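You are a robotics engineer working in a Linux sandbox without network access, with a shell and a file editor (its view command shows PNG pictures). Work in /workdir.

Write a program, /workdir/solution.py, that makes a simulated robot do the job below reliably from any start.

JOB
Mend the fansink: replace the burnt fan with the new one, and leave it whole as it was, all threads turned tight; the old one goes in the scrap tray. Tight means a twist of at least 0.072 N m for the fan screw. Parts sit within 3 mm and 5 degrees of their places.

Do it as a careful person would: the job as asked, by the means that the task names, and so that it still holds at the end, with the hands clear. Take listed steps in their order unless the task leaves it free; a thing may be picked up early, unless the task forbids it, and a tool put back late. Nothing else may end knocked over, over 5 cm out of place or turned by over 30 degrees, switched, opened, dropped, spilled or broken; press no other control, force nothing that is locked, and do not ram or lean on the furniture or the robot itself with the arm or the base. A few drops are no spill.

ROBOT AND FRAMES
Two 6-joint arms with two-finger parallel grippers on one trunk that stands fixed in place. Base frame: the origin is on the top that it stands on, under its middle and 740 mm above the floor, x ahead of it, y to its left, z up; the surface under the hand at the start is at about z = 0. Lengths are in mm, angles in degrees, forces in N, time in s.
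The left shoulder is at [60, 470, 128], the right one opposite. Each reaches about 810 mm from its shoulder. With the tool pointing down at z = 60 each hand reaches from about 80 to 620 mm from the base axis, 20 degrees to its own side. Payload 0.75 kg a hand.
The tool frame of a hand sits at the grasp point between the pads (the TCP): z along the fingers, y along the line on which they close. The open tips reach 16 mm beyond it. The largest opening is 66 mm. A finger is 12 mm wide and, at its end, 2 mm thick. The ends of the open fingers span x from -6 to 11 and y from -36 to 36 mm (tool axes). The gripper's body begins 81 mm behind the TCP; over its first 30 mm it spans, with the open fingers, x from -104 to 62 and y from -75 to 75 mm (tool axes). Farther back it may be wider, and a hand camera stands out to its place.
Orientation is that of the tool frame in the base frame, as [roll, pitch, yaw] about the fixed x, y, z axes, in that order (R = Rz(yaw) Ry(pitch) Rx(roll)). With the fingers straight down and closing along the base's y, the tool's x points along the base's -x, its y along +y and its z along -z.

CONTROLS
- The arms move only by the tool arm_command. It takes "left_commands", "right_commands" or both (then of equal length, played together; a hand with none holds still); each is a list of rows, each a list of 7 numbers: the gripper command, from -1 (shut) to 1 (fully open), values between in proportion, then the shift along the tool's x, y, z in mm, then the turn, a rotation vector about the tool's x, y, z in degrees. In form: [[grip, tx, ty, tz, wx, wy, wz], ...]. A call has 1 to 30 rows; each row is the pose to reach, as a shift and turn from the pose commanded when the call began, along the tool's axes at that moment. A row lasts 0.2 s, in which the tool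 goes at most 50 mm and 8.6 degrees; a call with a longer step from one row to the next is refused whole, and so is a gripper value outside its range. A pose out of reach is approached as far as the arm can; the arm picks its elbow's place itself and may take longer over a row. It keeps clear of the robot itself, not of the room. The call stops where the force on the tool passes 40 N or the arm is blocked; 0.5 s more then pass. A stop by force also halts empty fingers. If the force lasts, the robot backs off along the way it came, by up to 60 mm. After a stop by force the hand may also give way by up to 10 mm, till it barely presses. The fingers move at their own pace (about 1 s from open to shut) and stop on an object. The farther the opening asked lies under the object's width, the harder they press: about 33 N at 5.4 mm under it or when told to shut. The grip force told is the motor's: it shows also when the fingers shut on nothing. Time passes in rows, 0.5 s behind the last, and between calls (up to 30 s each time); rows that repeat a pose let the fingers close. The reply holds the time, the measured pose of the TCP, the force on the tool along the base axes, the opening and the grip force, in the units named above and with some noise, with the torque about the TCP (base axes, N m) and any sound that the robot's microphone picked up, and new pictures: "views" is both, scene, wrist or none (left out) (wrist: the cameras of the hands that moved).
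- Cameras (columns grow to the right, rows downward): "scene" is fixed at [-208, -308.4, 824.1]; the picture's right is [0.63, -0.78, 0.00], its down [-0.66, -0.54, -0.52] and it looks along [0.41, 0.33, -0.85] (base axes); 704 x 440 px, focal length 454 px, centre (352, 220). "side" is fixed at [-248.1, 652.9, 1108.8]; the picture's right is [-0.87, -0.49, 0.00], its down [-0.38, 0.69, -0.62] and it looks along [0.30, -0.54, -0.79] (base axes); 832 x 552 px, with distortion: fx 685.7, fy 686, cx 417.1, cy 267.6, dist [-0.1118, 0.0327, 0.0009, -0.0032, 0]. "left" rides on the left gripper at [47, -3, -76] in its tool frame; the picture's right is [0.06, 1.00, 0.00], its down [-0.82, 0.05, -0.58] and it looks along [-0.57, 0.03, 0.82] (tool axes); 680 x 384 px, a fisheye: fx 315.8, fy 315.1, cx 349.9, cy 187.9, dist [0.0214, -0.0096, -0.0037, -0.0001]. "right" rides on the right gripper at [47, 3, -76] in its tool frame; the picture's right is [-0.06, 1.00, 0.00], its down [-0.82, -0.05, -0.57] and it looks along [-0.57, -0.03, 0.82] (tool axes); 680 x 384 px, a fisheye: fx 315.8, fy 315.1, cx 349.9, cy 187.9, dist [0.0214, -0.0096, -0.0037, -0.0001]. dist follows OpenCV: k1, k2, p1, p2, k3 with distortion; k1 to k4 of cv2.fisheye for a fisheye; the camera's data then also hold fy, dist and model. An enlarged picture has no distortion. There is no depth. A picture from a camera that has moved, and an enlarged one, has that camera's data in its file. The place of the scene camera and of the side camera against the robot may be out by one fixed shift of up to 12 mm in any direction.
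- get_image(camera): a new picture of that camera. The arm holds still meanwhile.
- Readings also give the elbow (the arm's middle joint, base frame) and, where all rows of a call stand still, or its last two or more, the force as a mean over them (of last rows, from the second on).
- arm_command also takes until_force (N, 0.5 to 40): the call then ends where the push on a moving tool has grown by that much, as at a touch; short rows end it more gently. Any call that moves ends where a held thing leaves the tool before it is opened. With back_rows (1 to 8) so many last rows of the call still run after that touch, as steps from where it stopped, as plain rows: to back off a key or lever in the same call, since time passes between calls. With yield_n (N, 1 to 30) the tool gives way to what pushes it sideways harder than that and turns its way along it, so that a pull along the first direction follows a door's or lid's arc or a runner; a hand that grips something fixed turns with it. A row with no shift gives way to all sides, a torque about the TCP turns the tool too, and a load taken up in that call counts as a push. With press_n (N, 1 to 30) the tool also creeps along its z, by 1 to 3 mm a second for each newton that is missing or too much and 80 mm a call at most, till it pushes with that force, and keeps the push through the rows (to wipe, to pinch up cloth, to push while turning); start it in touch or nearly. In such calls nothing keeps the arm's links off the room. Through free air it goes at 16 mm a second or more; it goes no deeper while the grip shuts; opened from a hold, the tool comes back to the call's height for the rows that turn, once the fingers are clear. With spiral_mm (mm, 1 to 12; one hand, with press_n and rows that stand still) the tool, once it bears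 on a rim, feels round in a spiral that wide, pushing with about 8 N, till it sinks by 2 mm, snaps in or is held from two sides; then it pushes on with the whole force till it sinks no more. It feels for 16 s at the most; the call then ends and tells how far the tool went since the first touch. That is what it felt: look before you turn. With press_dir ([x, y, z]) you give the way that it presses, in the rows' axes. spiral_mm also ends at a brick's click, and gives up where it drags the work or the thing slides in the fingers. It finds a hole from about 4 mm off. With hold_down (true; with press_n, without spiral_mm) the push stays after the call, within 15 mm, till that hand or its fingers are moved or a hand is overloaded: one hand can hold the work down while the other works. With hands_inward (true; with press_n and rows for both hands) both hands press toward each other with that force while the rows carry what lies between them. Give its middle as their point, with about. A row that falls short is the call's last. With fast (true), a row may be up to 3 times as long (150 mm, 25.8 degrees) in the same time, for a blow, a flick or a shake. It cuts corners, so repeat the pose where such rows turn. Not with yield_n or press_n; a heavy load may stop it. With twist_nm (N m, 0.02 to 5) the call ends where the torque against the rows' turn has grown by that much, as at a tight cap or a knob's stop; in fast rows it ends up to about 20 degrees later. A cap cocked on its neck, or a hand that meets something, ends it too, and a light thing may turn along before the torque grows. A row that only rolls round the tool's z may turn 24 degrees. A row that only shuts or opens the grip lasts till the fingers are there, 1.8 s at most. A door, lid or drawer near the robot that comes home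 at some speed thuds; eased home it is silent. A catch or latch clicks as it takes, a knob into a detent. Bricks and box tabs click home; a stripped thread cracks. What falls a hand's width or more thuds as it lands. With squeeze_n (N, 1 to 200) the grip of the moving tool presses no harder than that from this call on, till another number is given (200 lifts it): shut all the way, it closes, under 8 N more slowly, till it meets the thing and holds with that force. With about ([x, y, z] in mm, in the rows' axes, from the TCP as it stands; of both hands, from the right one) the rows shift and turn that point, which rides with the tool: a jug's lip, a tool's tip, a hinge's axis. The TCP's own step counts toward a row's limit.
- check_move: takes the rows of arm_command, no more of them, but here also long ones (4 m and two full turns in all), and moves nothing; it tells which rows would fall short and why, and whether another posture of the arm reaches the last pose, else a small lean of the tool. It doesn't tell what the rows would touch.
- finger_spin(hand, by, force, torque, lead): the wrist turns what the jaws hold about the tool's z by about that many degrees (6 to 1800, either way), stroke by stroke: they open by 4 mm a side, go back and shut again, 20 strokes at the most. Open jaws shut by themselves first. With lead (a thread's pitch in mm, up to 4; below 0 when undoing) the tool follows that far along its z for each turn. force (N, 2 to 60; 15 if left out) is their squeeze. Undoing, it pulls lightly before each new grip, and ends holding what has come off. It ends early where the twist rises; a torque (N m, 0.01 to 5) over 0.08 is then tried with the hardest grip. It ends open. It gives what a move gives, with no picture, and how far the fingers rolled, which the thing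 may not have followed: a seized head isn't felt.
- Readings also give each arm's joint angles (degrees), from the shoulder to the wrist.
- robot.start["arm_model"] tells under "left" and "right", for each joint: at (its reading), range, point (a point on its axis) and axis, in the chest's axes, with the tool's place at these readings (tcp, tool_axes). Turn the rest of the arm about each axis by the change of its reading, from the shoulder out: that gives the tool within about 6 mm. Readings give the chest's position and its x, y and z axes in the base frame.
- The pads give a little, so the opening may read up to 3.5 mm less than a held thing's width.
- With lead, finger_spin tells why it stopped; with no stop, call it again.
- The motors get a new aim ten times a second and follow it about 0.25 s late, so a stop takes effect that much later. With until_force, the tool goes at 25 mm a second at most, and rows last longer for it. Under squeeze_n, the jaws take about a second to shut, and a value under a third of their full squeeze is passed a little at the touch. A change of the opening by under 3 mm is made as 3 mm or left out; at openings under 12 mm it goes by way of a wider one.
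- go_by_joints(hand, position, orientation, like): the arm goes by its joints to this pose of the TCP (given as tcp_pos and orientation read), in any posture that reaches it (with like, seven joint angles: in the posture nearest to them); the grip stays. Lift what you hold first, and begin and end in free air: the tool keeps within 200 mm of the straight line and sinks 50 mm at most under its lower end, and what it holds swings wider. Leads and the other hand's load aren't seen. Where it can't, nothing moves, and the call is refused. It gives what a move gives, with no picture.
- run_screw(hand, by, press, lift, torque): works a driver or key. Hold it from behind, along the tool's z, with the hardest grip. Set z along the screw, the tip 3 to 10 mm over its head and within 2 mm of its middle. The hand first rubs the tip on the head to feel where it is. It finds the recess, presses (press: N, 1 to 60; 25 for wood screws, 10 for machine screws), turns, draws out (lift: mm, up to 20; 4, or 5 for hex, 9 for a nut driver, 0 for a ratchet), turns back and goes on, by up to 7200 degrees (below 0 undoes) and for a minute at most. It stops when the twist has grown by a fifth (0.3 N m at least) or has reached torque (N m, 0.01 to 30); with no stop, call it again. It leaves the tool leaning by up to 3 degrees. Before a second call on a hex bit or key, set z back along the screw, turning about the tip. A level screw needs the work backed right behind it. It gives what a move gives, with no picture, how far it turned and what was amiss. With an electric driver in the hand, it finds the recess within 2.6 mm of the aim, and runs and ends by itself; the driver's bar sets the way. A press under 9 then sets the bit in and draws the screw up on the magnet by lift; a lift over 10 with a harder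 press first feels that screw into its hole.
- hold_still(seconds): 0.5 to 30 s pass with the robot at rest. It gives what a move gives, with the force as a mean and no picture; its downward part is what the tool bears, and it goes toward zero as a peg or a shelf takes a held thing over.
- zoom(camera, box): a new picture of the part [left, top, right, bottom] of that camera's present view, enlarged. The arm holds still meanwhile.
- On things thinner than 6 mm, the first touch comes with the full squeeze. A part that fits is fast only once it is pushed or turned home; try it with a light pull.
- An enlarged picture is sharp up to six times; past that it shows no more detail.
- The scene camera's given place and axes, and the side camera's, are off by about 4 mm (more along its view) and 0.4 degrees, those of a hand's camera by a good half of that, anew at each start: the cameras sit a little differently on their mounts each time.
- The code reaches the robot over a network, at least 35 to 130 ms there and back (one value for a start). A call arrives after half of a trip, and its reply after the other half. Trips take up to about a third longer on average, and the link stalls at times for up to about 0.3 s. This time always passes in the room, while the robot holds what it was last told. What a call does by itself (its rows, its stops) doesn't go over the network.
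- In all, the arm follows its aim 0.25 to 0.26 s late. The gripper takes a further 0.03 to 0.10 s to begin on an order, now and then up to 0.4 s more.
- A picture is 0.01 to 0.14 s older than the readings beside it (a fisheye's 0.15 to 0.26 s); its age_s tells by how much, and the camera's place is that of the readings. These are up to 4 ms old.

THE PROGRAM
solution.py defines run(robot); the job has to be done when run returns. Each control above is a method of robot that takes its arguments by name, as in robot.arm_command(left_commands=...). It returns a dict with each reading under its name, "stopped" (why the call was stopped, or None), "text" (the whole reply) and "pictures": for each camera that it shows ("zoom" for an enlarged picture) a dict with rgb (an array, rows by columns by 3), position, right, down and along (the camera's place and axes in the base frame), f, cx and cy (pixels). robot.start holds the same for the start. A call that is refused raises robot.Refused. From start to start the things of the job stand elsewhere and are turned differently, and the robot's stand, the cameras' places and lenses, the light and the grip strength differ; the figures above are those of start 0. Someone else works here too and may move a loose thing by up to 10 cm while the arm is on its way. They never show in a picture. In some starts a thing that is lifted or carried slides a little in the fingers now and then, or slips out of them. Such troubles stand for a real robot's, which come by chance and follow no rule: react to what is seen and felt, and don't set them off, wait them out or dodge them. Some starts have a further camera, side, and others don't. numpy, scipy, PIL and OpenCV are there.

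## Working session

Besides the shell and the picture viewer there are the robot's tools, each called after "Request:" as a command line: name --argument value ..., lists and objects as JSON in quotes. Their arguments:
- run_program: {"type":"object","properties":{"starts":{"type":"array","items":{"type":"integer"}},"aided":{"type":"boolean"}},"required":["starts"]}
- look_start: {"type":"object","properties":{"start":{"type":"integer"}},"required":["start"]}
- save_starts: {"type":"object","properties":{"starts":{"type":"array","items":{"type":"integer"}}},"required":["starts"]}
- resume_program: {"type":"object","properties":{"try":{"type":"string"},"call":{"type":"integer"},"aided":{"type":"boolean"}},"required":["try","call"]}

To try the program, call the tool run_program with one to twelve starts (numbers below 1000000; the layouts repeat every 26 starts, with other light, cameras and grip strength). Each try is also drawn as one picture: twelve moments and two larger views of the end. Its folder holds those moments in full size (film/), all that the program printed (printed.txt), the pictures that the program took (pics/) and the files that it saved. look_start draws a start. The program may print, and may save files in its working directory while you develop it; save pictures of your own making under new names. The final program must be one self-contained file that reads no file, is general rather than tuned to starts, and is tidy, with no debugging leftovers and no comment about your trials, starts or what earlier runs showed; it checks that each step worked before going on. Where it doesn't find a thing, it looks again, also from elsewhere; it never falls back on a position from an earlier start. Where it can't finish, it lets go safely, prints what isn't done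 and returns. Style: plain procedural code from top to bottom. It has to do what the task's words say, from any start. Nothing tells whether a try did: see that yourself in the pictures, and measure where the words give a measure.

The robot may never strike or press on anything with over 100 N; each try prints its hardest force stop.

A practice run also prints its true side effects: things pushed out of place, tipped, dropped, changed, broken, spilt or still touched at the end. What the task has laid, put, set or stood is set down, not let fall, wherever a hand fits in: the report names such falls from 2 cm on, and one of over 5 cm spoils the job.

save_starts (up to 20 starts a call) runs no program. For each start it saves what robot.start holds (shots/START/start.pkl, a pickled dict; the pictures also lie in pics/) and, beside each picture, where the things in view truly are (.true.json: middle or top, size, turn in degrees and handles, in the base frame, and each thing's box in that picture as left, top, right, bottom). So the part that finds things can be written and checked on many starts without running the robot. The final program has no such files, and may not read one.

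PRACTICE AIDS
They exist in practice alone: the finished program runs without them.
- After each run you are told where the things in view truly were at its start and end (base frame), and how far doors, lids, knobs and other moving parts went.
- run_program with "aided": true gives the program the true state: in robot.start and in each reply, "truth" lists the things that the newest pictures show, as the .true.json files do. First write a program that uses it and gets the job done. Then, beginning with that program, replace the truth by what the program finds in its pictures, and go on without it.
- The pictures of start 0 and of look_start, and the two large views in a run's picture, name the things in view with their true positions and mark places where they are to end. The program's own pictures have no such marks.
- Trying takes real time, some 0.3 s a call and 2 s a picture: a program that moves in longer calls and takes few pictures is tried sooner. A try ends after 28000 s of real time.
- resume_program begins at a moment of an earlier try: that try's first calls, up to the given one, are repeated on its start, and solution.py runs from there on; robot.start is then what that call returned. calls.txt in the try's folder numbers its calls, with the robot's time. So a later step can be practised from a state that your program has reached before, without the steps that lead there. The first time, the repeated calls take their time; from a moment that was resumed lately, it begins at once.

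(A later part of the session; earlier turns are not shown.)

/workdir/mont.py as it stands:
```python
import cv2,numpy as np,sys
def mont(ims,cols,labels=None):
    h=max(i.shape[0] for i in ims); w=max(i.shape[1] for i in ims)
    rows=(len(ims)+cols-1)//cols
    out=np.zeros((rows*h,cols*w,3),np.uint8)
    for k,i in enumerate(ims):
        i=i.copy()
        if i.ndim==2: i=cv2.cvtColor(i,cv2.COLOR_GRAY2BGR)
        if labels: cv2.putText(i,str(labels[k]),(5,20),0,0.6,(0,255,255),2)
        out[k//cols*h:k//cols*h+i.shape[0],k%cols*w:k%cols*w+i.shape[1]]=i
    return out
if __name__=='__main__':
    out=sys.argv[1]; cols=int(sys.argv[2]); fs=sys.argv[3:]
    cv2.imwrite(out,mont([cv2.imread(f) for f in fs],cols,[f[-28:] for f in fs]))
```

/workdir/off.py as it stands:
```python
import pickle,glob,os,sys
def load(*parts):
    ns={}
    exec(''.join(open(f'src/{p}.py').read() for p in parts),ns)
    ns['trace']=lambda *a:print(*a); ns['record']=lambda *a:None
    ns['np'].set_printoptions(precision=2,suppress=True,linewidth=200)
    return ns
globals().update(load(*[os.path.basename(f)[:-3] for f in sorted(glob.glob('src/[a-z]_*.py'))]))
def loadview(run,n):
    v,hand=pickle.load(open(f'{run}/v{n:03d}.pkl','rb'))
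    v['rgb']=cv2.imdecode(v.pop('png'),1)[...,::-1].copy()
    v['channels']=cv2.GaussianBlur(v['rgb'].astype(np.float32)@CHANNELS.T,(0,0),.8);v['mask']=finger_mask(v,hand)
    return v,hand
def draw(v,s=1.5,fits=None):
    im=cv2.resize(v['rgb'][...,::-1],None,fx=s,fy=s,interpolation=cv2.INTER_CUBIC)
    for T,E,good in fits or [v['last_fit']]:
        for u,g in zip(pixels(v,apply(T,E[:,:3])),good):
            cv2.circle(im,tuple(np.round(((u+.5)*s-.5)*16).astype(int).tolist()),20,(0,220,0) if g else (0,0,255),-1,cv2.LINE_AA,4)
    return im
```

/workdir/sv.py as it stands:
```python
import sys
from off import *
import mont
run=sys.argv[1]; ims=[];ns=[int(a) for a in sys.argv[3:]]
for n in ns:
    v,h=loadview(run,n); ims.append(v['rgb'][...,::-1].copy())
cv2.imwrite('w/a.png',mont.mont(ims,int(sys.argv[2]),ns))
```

```bash
cd /workdir && grep -v "^  settle" runs/017_start8/log.txt | cut -c1-420; grep -c "^  settle" runs/017_start8/log.txt; ls runs/017_start8 | tr '\n' ' '
```

```text
look 1 left tip [118.75 251.62 294.1 ] facing 179.8 w 66.0
mount left 1.0 [ 43.96  -2.83 -75.63] [-2.95  0.06 -0.18 -0.08  0.04  0.01]
tray 0.95 [ 59.24 207.18  -0.52] 66.63
look 2 left tip [111.    27.14 118.3 ] facing 179.8 w 66.0
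mount left 0.94 [ 43.99  -2.81 -76.04] [-2.92  0.08 -0.59 -0.03  0.05  0.  ]
locate 0.8 [-9.16 -2.    1.95  0.11  2.47 -1.36] tip in jig [  0.    27.94 120.27]
look 3 left tip [100.26  -1.34  76.9 ] facing 176.15 w 66.0
locate 0.73 [-2.05  0.58  0.28 -0.46 -0.1  -0.05] tip in jig [-1.1   1.74 77.18]
mount left 0.92 [ 43.99  -2.81 -76.01] [-2.92  0.08 -0.56 -0.03  0.03 -0.  ]
tray 0.99 [ 47.1  203.74   5.33] 64.04
guard 0.69 [ 0.01 -0.06 63.  ]
around t 291.9 tip [101.37  -2.15  51.44] w 66.0 F [-0.58  4.56 -0.79] [('t sink', [110.0, 0.0, 39.0], -90.0, 0), ('ew fan', [91.0, -159.0, 13.0], -95.0, 0), (' guard', [109.0, 0.0, 67.0], -90.0, 0), (' screw', [85.0, 25.0, 57.0], 21.0, 0), (' screw', [134.0, -24.0, 57.0], 71.0, 0), ('nt fan', [110.0, 0.0, 51.0], -90.0, 0)]
shut t 294.6 tip [101.16  -2.56  51.34] w 59.1 F [ 0.29 -2.32  0.49] [('t sink', [110.0, 0.0, 39.0], -90.0, 0), ('ew fan', [91.0, -159.0, 13.0], -95.0, 0), (' guard', [109.0, 0.0, 67.0], -90.0, 0), (' screw', [85.0, 25.0, 57.0], 21.0, 0), (' screw', [134.0, -24.0, 57.0], 71.0, 0), ('nt fan', [110.0, 0.0, 51.0], -90.0, 0)]
look 4 left tip [101.16  -2.56  51.34] facing 176.07 w 59.1
in hand 0.68 [-0.31  0.23 -0.44  0.05  0.42 -0.21]
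lift 8 t 297.9 tip [101.07  -1.94  57.32] w 59.1 F [ 0.71 -5.72 -8.74] [('t sink', [110.0, 0.0, 39.0], -90.0, 0), ('ew fan', [91.0, -159.0, 13.0], -95.0, 0), (' guard', [109.0, 1.0, 73.0], -90.0, 0), (' screw', [85.0, 25.0, 60.0], 21.0, 0), (' screw', [134.0, -24.0, 60.0], 71.0, 0), ('nt fan', [109.0, 1.0, 57.0], -90.0, 0)]
look 5 left tip [100.85  -2.13  57.92] facing 176.13 w 59.1
in hand 0.67 [-0.    0.01 -0.01  0.06  0.04  0.03]
lift 44 t 302.7 tip [101.01  -0.52  94.15] w 59.1 F [ 0.28 -2.51 -6.68] [('t sink', [110.0, 0.0, 39.0], -90.0, 0), ('ew fan', [91.0, -159.0, 13.0], -95.0, 0), (' guard', [109.0, 2.0, 110.0], -90.0, 0), (' screw', [85.0, 27.0, 97.0], 20.0, 0), (' screw', [134.0, -22.0, 97.0], 71.0, 0), ('nt fan', [110.0, 3.0, 94.0], -90.0, 0)]
look 6 left tip [101.1   -0.63  94.55] facing 175.99 w 59.1
in hand 0.63 [ 0.02 -0.01 -0.02 -0.04  0.03 -0.  ]
   truth server heat sink [110.0, 0.0, 39.0] -90.0 0
   truth new fan [91.0, -159.0, 13.0] -95.0 0
   truth finger guard [109.0, 2.0, 110.0] -90.0 0
   truth fan screw [85.0, 27.0, 98.0] 20.0 0
   truth fan screw [134.0, -23.0, 97.0] 71.0 0
   truth burnt fan [110.0, 2.0, 94.0] -90.0 0
look 7 left tip [ 50.99 202.86  97.26] facing 175.94 w 59.1
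in hand 0.57 [ 0.03 -0.01 -0.01  0.   -0.02  0.01]
look 8 left tip [ 48.05 204.37  37.91] facing 175.71 w 59.1
down t 313.1 tip [ 48.22 202.91  17.81] w 59.1 F [-0.11  4.09 19.61] [('t sink', [110.0, 0.0, 39.0], -90.0, 0), ('ew fan', [91.0, -159.0, 13.0], -95.0, 0), (' guard', [44.0, 201.0, 32.0], -90.0, 0), (' screw', [20.0, 227.0, 24.0], 20.0, 0), (' screw', [68.0, 177.0, 24.0], 71.0, 0), ('nt fan', [44.0, 202.0, 16.0], -90.0, 0)]
open t 315.3 tip [ 48.78 202.91  14.22] w 66.0 F [-0.6  -1.09  3.6 ] [('t sink', [110.0, 0.0, 39.0], -90.0, 0), ('ew fan', [91.0, -159.0, 13.0], -95.0, 0), (' guard', [44.0, 201.0, 33.0], -90.0, 0), (' screw', [20.0, 227.0, 24.0], 20.0, 0), (' screw', [68.0, 177.0, 24.0], 71.0, 0), ('nt fan', [44.0, 201.0, 17.0], -90.0, 0)]
look 9 left tip [ 48.25 202.14  67.89] facing 175.87 w 66.0
clear t 319.4 tip [ 48.44 201.92  68.09] w 66.0 F [-0.16 -0.88 -5.87] [('t sink', [110.0, 0.0, 39.0], -90.0, 0), ('ew fan', [91.0, -159.0, 13.0], -95.0, 0), (' guard', [44.0, 201.0, 33.0], -90.0, 0), (' screw', [20.0, 227.0, 24.0], 20.0, 0), (' screw', [68.0, 177.0, 24.0], 71.0, 0), ('nt fan', [44.0, 201.0, 17.0], -90.0, 0)]
look 10 right tip [ 117.38 -264.62  262.16] facing 179.57 w 15.4
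fan 1.0 [  67.49 -160.09    1.39] 80.85
look 11 right tip [100.97   1.38  87.86] facing -179.98 w 66.0
locate 0.98 [-1.47 -0.4   0.37  0.31 -0.59  0.  ] tip in jig [ 0.18  3.8  88.23]
look 12 right tip [  68.21 -162.41   68.75] facing 170.72 w 66.0
fan 0.99 [  68.89 -161.53   -0.14] 80.89
look 13 right tip [  69.74 -162.84   37.03] facing 170.83 w 66.0
fan 0.95 [  68.76 -161.61   -0.24] 80.87
shut t 340.6 tip [  71.52 -162.02   11.47] w 59.1 F [-0.6   1.2   4.37] [('t sink', [110.0, 0.0, 39.0], -90.0, 0), ('ew fan', [91.0, -159.0, 13.0], -95.0, 0), (' guard', [44.0, 201.0, 33.0], -90.0, 0), (' screw', [68.0, 177.0, 24.0], 71.0, 0), ('nt fan', [44.0, 201.0, 17.0], -90.0, 0)]
look 14 right tip [  71.79 -164.61   97.09] facing 170.74 w 59.1
in hand 0.86 [-0.28  0.1  -0.12 -0.4   0.01  0.05]
look 15 right tip [101.66  -4.99  88.26] facing 175.9 w 59.1
in hand 0.86 [ 0.03  0.02 -0.02 -0.07 -0.01 -0.01]
locate 1.0 [-0.18 -0.01 -0.2  -0.04 -0.05 -0.01] tip in jig [ 2.44 -2.15 88.07]
look 16 right tip [101.87  -2.64  87.89] facing 175.9 w 59.1
in hand 0.85 [-0.01  0.    0.01 -0.02  0.02 -0.01]
locate 1.0 [-0.06  0.17  0.08  0.06 -0.02  0.02] tip in jig [ 2.58  0.43 87.97]
on pins t 354.2 tip [101.29  -0.17  80.85] w 59.1 F [ 0.83  2.31 16.33] [('t sink', [110.0, 0.0, 39.0], -90.0, 0), ('ew fan', [110.0, 3.0, 81.0], -90.0, 0), (' guard', [44.0, 201.0, 33.0], -90.0, 0), (' screw', [68.0, 177.0, 24.0], 71.0, 0), ('nt fan', [44.0, 201.0, 17.0], -90.0, 0)]
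look 17 right tip [101.29  -0.07  80.85] facing 175.9 w 59.1
in hand 0.85 [ 0.06 -0.02 -0.03  0.04  0.2   0.02]
home t 359.2 tip [102.75   2.47  61.28] w 59.1 F [ 0.38  0.64 24.61] [('t sink', [110.0, 0.0, 39.0], -90.0, 0), ('ew fan', [110.0, 6.0, 81.0], -90.0, 1), (' guard', [44.0, 201.0, 33.0], -90.0, 0), (' screw', [68.0, 177.0, 24.0], 71.0, 0), ('nt fan', [44.0, 201.0, 17.0], -90.0, 0)]
[ 0.65  5.83 49.72]
look 18 right tip [101.8   -5.96  85.84] facing 175.76 w 66.0
clear t 364.2 tip [101.71  -5.73  86.33] w 66.0 F [ 0.3   0.4  -6.49] [('t sink', [110.0, 0.0, 39.0], -90.0, 0), ('ew fan', [109.0, 0.0, 51.0], -90.0, 0), (' guard', [44.0, 201.0, 33.0], -90.0, 0), (' screw', [68.0, 177.0, 24.0], 71.0, 0), ('nt fan', [44.0, 201.0, 17.0], -90.0, 0)]
look 19 left tip [ 48.22 200.38  71.45] facing 175.85 w 66.0
guard 0.85 [ 45.81 202.68  29.78] 85.85
look 20 left tip [ 47.82 202.61  42.77] facing 175.67 w 66.0
guard 0.79 [ 46.04 202.74  29.93] 86.02
shut t 378.1 tip [ 47.88 202.58  31.89] w 59.1 F [-1.13 -2.    6.86] [('t sink', [110.0, 0.0, 39.0], -90.0, 0), ('ew fan', [109.0, 0.0, 51.0], -90.0, 0), (' guard', [44.0, 202.0, 33.0], -90.0, 0), (' screw', [20.0, 226.0, 24.0], 20.0, 0), (' screw', [68.0, 177.0, 24.0], 71.0, 0), ('nt fan', [44.0, 201.0, 17.0], -90.0, 0)]
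look 21 left tip [ 47.88 202.58  31.89] facing 176.25 w 59.1
in hand 0.74 [-0.19 -0.08 -0.1  -0.03  0.19 -0.14]
lift 40 t 382.9 tip [ 48.74 202.99  72.99] w 59.1 F [-0.72 -1.14 -6.86] [('t sink', [110.0, 0.0, 39.0], -90.0, 0), ('ew fan', [109.0, 0.0, 51.0], -90.0, 0), (' guard', [45.0, 202.0, 74.0], -90.0, 0), (' screw', [21.0, 226.0, 61.0], 21.0, 0), (' screw', [69.0, 177.0, 61.0], 72.0, 0), ('nt fan', [44.0, 202.0, 17.0], -90.0, 0)]
look 22 left tip [ 48.74 202.87  73.29] facing 176.23 w 59.1
in hand 0.38 [ 0.24  0.02 -0.17  0.11 -0.29 -0.06]
look 23 left tip [101.27  -3.54 107.36] facing 176.08 w 59.1
in hand 0.65 [-0.34 -0.02  0.29 -0.12  0.31  0.04]
locate 1.0 [-0.88 -0.39 -0.39  0.39 -0.55  0.01] tip in jig [  1.4   -1.02 106.97]
look 24 left tip [100.69  -2.79 102.5 ] facing 176.13 w 59.1
in hand 0.67 [ 0.02  0.   -0.04 -0.02  0.07  0.02]
locate 1.0 [-0.44 -0.13 -0.02  0.02 -0.12 -0.02] tip in jig [  1.08  -0.14 102.48]
   truth server heat sink [110.0, 0.0, 39.0] -90.0 0
   truth new fan [109.0, 0.0, 51.0] -90.0 0
   truth finger guard [110.0, 1.0, 101.0] -90.0 0
   truth fan screw [86.0, 25.0, 89.0] 21.0 0
   truth fan screw [135.0, -25.0, 89.0] 72.0 0
   truth burnt fan [44.0, 202.0, 17.0] -90.0 0
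screws in t 404.8 tip [101.34  -2.4   91.5 ] w 59.1 F [ 0.17 -1.42  3.91] [('t sink', [110.0, 0.0, 39.0], -90.0, 0), ('ew fan', [109.0, 0.0, 51.0], -90.0, 0), (' guard', [111.0, 1.0, 93.0], -90.0, 0), (' screw', [86.0, 25.0, 81.0], 21.0, 2), (' screw', [135.0, -24.0, 81.0], 72.0, 1), ('nt fan', [44.0, 202.0, 17.0], -90.0, 0)]
look 25 left tip [101.35  -2.31  91.3 ] facing 176.08 w 59.1
over pins t 408.8 tip [100.16  -2.8   75.07] w 59.1 F [ 0.32 -0.98  3.86] [('t sink', [110.0, 0.0, 39.0], -90.0, 0), ('ew fan', [109.0, 0.0, 51.0], -90.0, 0), (' guard', [109.0, 1.0, 77.0], -90.0, 0), (' screw', [85.0, 24.0, 64.0], 20.0, 0), (' screw', [134.0, -25.0, 64.0], 72.0, 0), ('nt fan', [44.0, 202.0, 17.0], -90.0, 0)]
look 26 left tip [100.17  -2.7   74.87] facing 176.18 w 59.1
home t 412.5 tip [100.86  -3.14  65.19] w 59.1 F [-0.38 -3.51  5.45] [('t sink', [110.0, 0.0, 39.0], -90.0, 0), ('ew fan', [110.0, 0.0, 51.0], -90.0, 0), (' guard', [110.0, 0.0, 67.0], -90.0, 1), (' screw', [85.0, 25.0, 57.0], 14.0, 0), (' screw', [134.0, -24.0, 57.0], 73.0, 0), ('nt fan', [44.0, 202.0, 17.0], -90.0, 0)]
[ 0.1  -0.37 63.26]
look 27 left tip [101.01  -2.49 100.49] facing 176.33 w 66.0
clear t 417.4 tip [101.1   -2.7  100.89] w 66.0 F [-0.1  -2.39 -5.52] [('t sink', [110.0, 0.0, 39.0], -90.0, 0), ('ew fan', [110.0, 0.0, 51.0], -90.0, 0), (' guard', [110.0, 0.0, 67.0], -90.0, 0), (' screw', [85.0, 25.0, 57.0], 14.0, 0), (' screw', [134.0, -24.0, 57.0], 73.0, 0), ('nt fan', [44.0, 202.0, 17.0], -90.0, 0)]
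52
calls.txt film film.png log.txt pics printed.txt solution.py state1.pkl state2.pkl state3.pkl v001.pkl v002.pkl v003.pkl v004.pkl v005.pkl v006.pkl v007.pkl v008.pkl v009.pkl v010.pkl v011.pkl v012.pkl v013.pkl v014.pkl v015.pkl v016.pkl v017.pkl v018.pkl v019.pkl v020.pkl v021.pkl v022.pkl v023.pkl v024.pkl v025.pkl v026.pkl v027.pkl 
```

View /workdir/runs/017_start8/film.png

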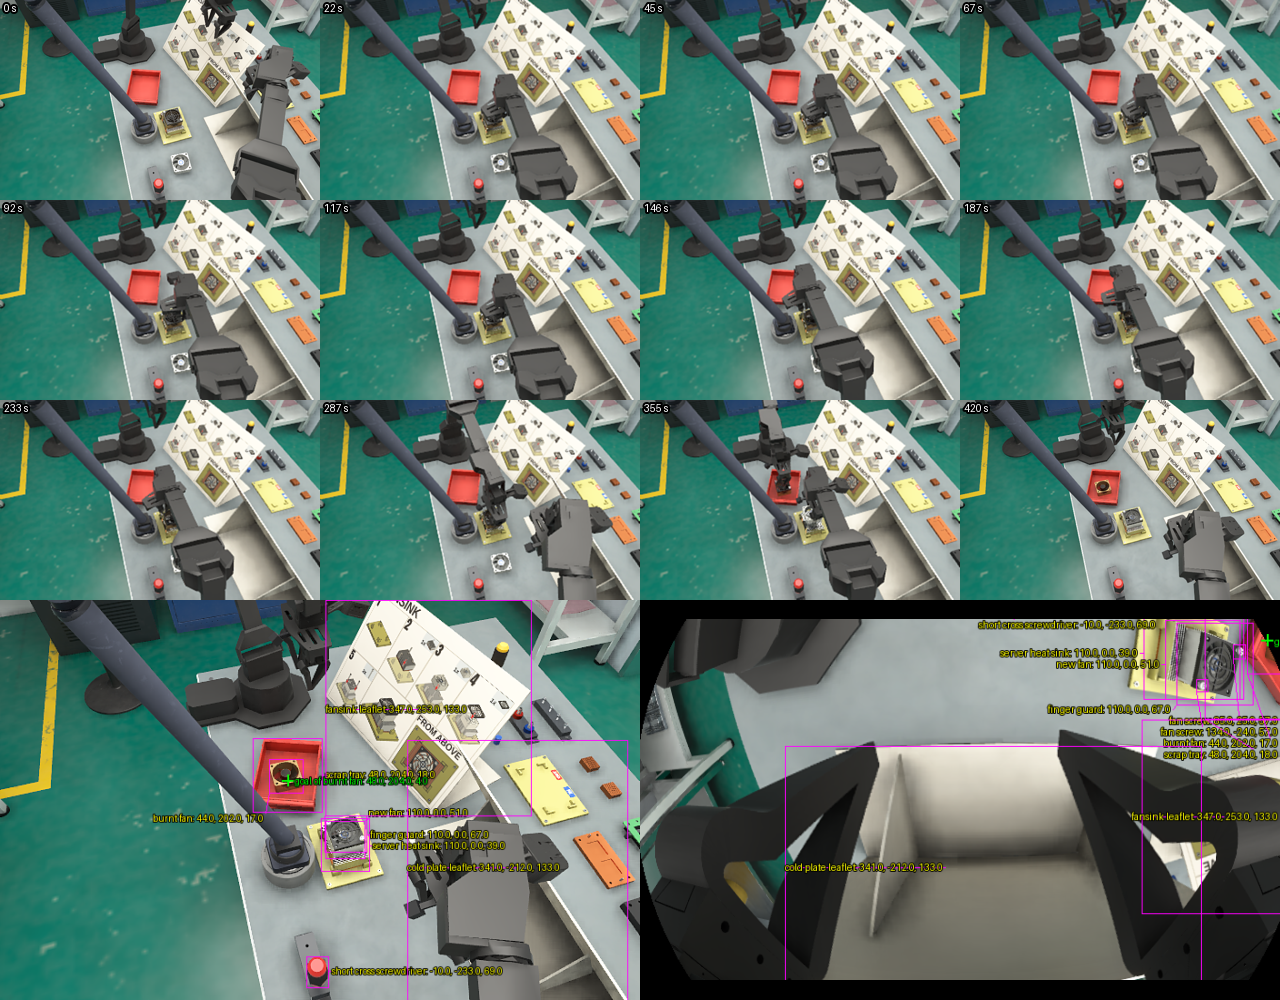

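```bash
cd /workdir && sed -n '/look 15/,/look 18/p' runs/017_start8/log.txt | cut -c1-250; sed -n '/look 23/,/look 25/p' runs/017_start8/log.txt | cut -c1-250; python3 sv.py 017_start8 3 3 4 6 8 15 17 18 19 21 22 24 27
```

```text
look 15 right tip [101.66  -4.99  88.26] facing 175.9 w 59.1
in hand 0.86 [ 0.03  0.02 -0.02 -0.07 -0.01 -0.01]
locate 1.0 [-0.18 -0.01 -0.2  -0.04 -0.05 -0.01] tip in jig [ 2.44 -2.15 88.07]
  settle right 0 [ 0.3   2.33 -0.51] [ 0.95 -0.28  0.02] [-0.11  0.57 -0.4   0.06 -0.04 -0.04]
  settle right 1 [-0.21 -0.05 -0.42] [ 0.38 -0.02  0.02] [ 0.03  0.17  0.1  -0.01 -0.22 -0.05]
look 16 right tip [101.87  -2.64  87.89] facing 175.9 w 59.1
in hand 0.85 [-0.01  0.    0.01 -0.02  0.02 -0.01]
locate 1.0 [-0.06  0.17  0.08  0.06 -0.02  0.02] tip in jig [ 2.58  0.43 87.97]
  settle right 0 [-0.08 -0.36 -5.39] [ 0.3  -0.01 -0.02] [ 0.03  0.17  0.1  -0.01 -0.22 -0.05]
  settle right 1 [ 0.23 -1.27  0.  ] [-0.2   0.04  0.03] [-0.09 -0.34  0.35  0.08 -0.16 -0.12]
  settle right 2 [0.45 0.83 0.99] [ 0.19 -0.01  0.02] [-0.1  -0.11  0.02 -0.02  0.28 -0.09]
  settle right 3 [-0.4   0.06 -0.13] [0.02 0.21 0.03] [-0.09 -0.12 -0.24  0.05 -0.02 -0.14]
on pins t 354.2 tip [101.29  -0.17  80.85] w 59.1 F [ 0.83  2.31 16.33] [('t sink', [110.0, 0.0, 39.0], -90.0, 0), ('ew fan', [110.0, 3.0, 81.0], -90.0, 0), (' guard', [44.0, 201.0, 33.0], -90.0, 0), (' screw', [68.0, 177.0, 24.0], 71.0, 0), ('nt fan
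look 17 right tip [101.29  -0.07  80.85] facing 175.9 w 59.1
in hand 0.85 [ 0.06 -0.02 -0.03  0.04  0.2   0.02]
home t 359.2 tip [102.75   2.47  61.28] w 59.1 F [ 0.38  0.64 24.61] [('t sink', [110.0, 0.0, 39.0], -90.0, 0), ('ew fan', [110.0, 6.0, 81.0], -90.0, 1), (' guard', [44.0, 201.0, 33.0], -90.0, 0), (' screw', [68.0, 177.0, 24.0], 71.0, 0), ('nt fan', 
[ 0.65  5.83 49.72]
look 18 right tip [101.8   -5.96  85.84] facing 175.76 w 66.0
look 23 left tip [101.27  -3.54 107.36] facing 176.08 w 59.1
in hand 0.65 [-0.34 -0.02  0.29 -0.12  0.31  0.04]
locate 1.0 [-0.88 -0.39 -0.39  0.39 -0.55  0.01] tip in jig [  1.4   -1.02 106.97]
  settle left 0 [ 0.21  1.02 -3.98] [-1.09  0.3  -0.02] [-0.19  0.42 -0.06 -0.09  0.01 -0.17]
  settle left 1 [0.46 1.02 1.87] [-0.51 -0.05 -0.06] [-0.21 -0.84  0.4   0.14 -0.38 -0.19]
  settle left 2 [0.45 0.72 1.67] [-0.51 -0.05 -0.06] [-0.1  -0.63 -0.4  -0.08  0.38 -0.15]
  settle left 3 [ 0.44 -1.21  0.67] [-0.91 -0.01 -0.06] [-0.11 -0.55 -0.34 -0.03  0.13 -0.17]
  settle left 4 [ 0.13 -0.86  0.49] [-0.8   0.08 -0.06] [-0.1  -0.27 -0.19  0.06 -0.37 -0.18]
  settle left 5 [0.08 0.01 0.59] [-0.6   0.06 -0.06] [-0.06 -0.3  -0.07  0.07 -0.23 -0.13]
look 24 left tip [100.69  -2.79 102.5 ] facing 176.13 w 59.1
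in hand 0.67 [ 0.02  0.   -0.04 -0.02  0.07  0.02]
locate 1.0 [-0.44 -0.13 -0.02  0.02 -0.12 -0.02] tip in jig [  1.08  -0.14 102.48]
  settle left 0 [ 0.5   0.13 -2.53] [-0.66  0.11 -0.02] [-0.06 -0.3  -0.07  0.07 -0.23 -0.13]
  settle left 1 [ 0.47 -0.04 -0.13] [-0.56  0.1  -0.04] [-0.17  0.33  0.19  0.08 -0.16 -0.17]
  settle left 2 [ 0.64 -0.55  0.77] [-0.56  0.11 -0.04] [-0.18 -0.13  0.07  0.09 -0.14 -0.2 ]
  settle left 3 [ 1.07 -0.48  0.65] [-0.57  0.01 -0.04] [-0.2  -0.32 -0.17 -0.01 -0.2  -0.18]
  settle left 4 [ 1.07 -0.48  0.45] [-0.57  0.01 -0.04] [-0.23 -0.29 -0.14 -0.08 -0.22 -0.2 ]
  settle left 5 [ 1.08 -0.38  0.35] [-0.57  0.01 -0.04] [-0.23 -0.26 -0.05 -0.08 -0.29 -0.2 ]
  settle left 6 [0.71 0.12 0.35] [-0.37 -0.01 -0.04] [-0.17 -0.19 -0.11 -0.1  -0.12 -0.14]
  settle left 7 [ 0.64 -0.84  1.45] [-0.57  0.01 -0.05] [-0.16 -0.27 -0.02 -0.04  0.1  -0.17]
  settle left 8 [ 0.32 -1.15  1.35] [-0.66  0.02  0.05] [-0.12 -0.41 -0.37 -0.02 -0.05 -0.05]
  settle left 9 [ 0.42 -0.7   0.57] [-0.45  0.1   0.06] [-0.14 -0.31 -0.4   0.1  -0.13 -0.05]
  settle left 10 [ 0.34 -0.49  0.37] [-0.45  0.1   0.06] [-0.14 -0.22 -0.11  0.09 -0.33 -0.02]
  settle left 11 [0.18 0.15 0.17] [-0.35  0.09  0.06] [-0.11 -0.23 -0.02  0.08 -0.22  0.01]
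   truth server heat sink [110.0, 0.0, 39.0] -90.0 0
   truth new fan [109.0, 0.0, 51.0] -90.0 0
   truth finger guard [110.0, 1.0, 101.0] -90.0 0
   truth fan screw [86.0, 25.0, 89.0] 21.0 0
   truth fan screw [135.0, -25.0, 89.0] 72.0 0
   truth burnt fan [44.0, 202.0, 17.0] -90.0 0
screws in t 404.8 tip [101.34  -2.4   91.5 ] w 59.1 F [ 0.17 -1.42  3.91] [('t sink', [110.0, 0.0, 39.0], -90.0, 0), ('ew fan', [109.0, 0.0, 51.0], -90.0, 0), (' guard', [111.0, 1.0, 93.0], -90.0, 0), (' screw', [86.0, 25.0, 81.0], 21.0, 2), (' screw
look 25 left tip [101.35  -2.31  91.3 ] facing 176.08 w 59.1Traceback (most recent call last):
  File "/workdir/sv.py", line 6, in <module>
    v,h=loadview(run,n); ims.append(v['rgb'][...,::-1].copy())
        ~~~~~~~~^^^^^^^
  File "/workdir/off.py", line 10, in loadview
    v,hand=pickle.load(open(f'{run}/v{n:03d}.pkl','rb'))
                       ~~~~^^^^^^^^^^^^^^^^^^^^^^^^^^^^
FileNotFoundError: [Errno 2] No such file or directory: '017_start8/v003.pkl'
```

View /workdir/w/a.png

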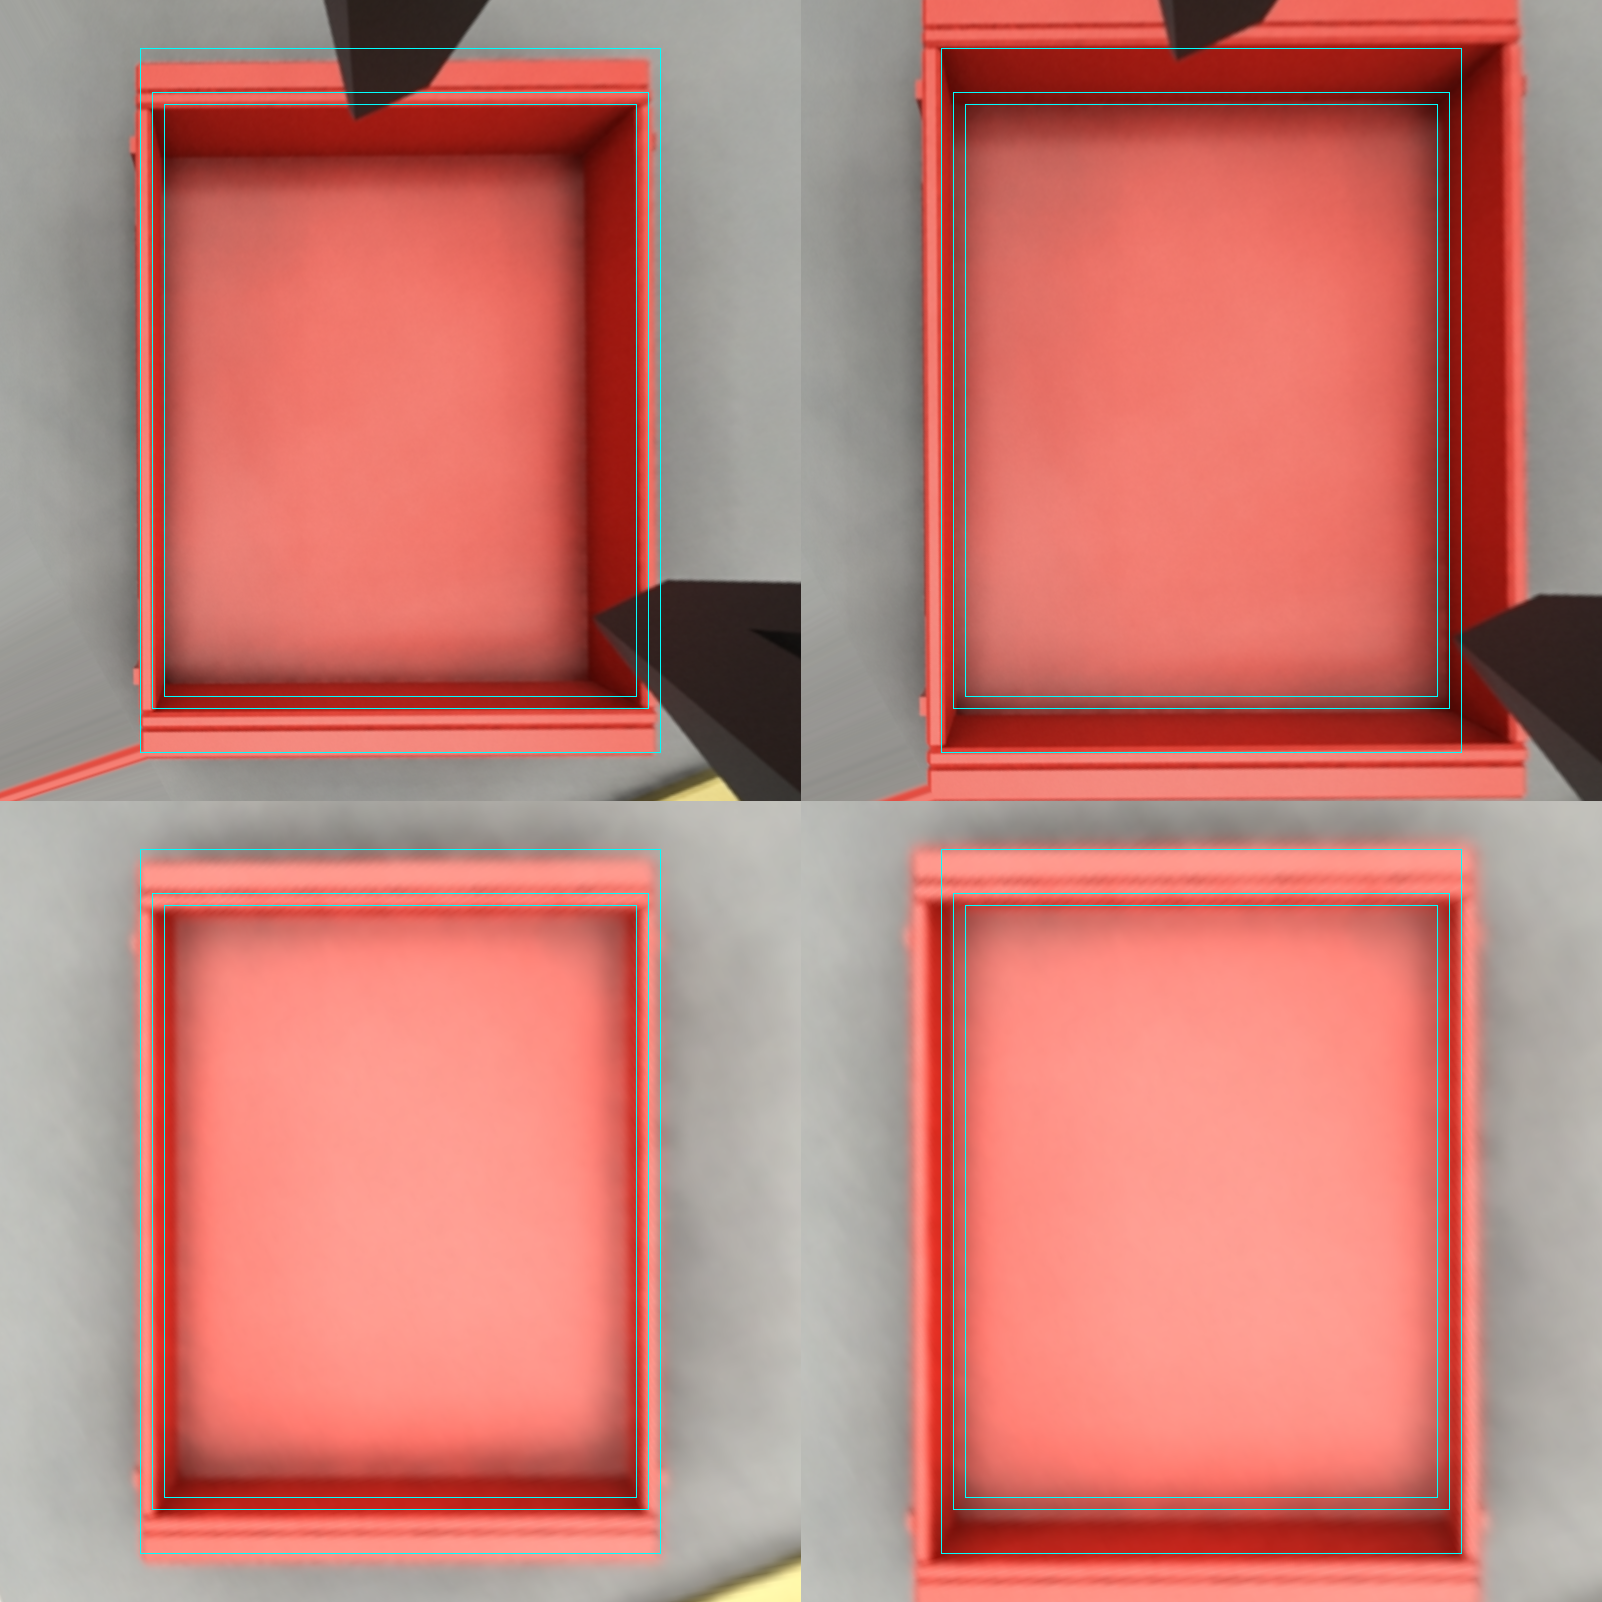

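```bash
cd /workdir && cat sv.py off.py; python3 sv.py runs/017_start8 3 3 4 6 8 15 17 18 19 21 22 24 27
```

```text
import sys
from off import *
import mont
run=sys.argv[1]; ims=[];ns=[int(a) for a in sys.argv[3:]]
for n in ns:
    v,h=loadview(run,n); ims.append(v['rgb'][...,::-1].copy())
cv2.imwrite('w/a.png',mont.mont(ims,int(sys.argv[2]),ns))
import pickle,glob,os,sys
def load(*parts):
    ns={}
    exec(''.join(open(f'src/{p}.py').read() for p in parts),ns)
    ns['trace']=lambda *a:print(*a); ns['record']=lambda *a:None
    ns['np'].set_printoptions(precision=2,suppress=True,linewidth=200)
    return ns
globals().update(load(*[os.path.basename(f)[:-3] for f in sorted(glob.glob('src/[a-z]_*.py'))]))
def loadview(run,n):
    v,hand=pickle.load(open(f'{run}/v{n:03d}.pkl','rb'))
    v['rgb']=cv2.imdecode(v.pop('png'),1)[...,::-1].copy()
    v['channels']=cv2.GaussianBlur(v['rgb'].astype(np.float32)@CHANNELS.T,(0,0),.8);v['mask']=finger_mask(v,hand)
    return v,hand
def draw(v,s=1.5,fits=None):
    im=cv2.resize(v['rgb'][...,::-1],None,fx=s,fy=s,interpolation=cv2.INTER_CUBIC)
    for T,E,good in fits or [v['last_fit']]:
        for u,g in zip(pixels(v,apply(T,E[:,:3])),good):
            cv2.circle(im,tuple(np.round(((u+.5)*s-.5)*16).astype(int).tolist()),20,(0,220,0) if g else (0,0,255),-1,cv2.LINE_AA,4)
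    return im
```

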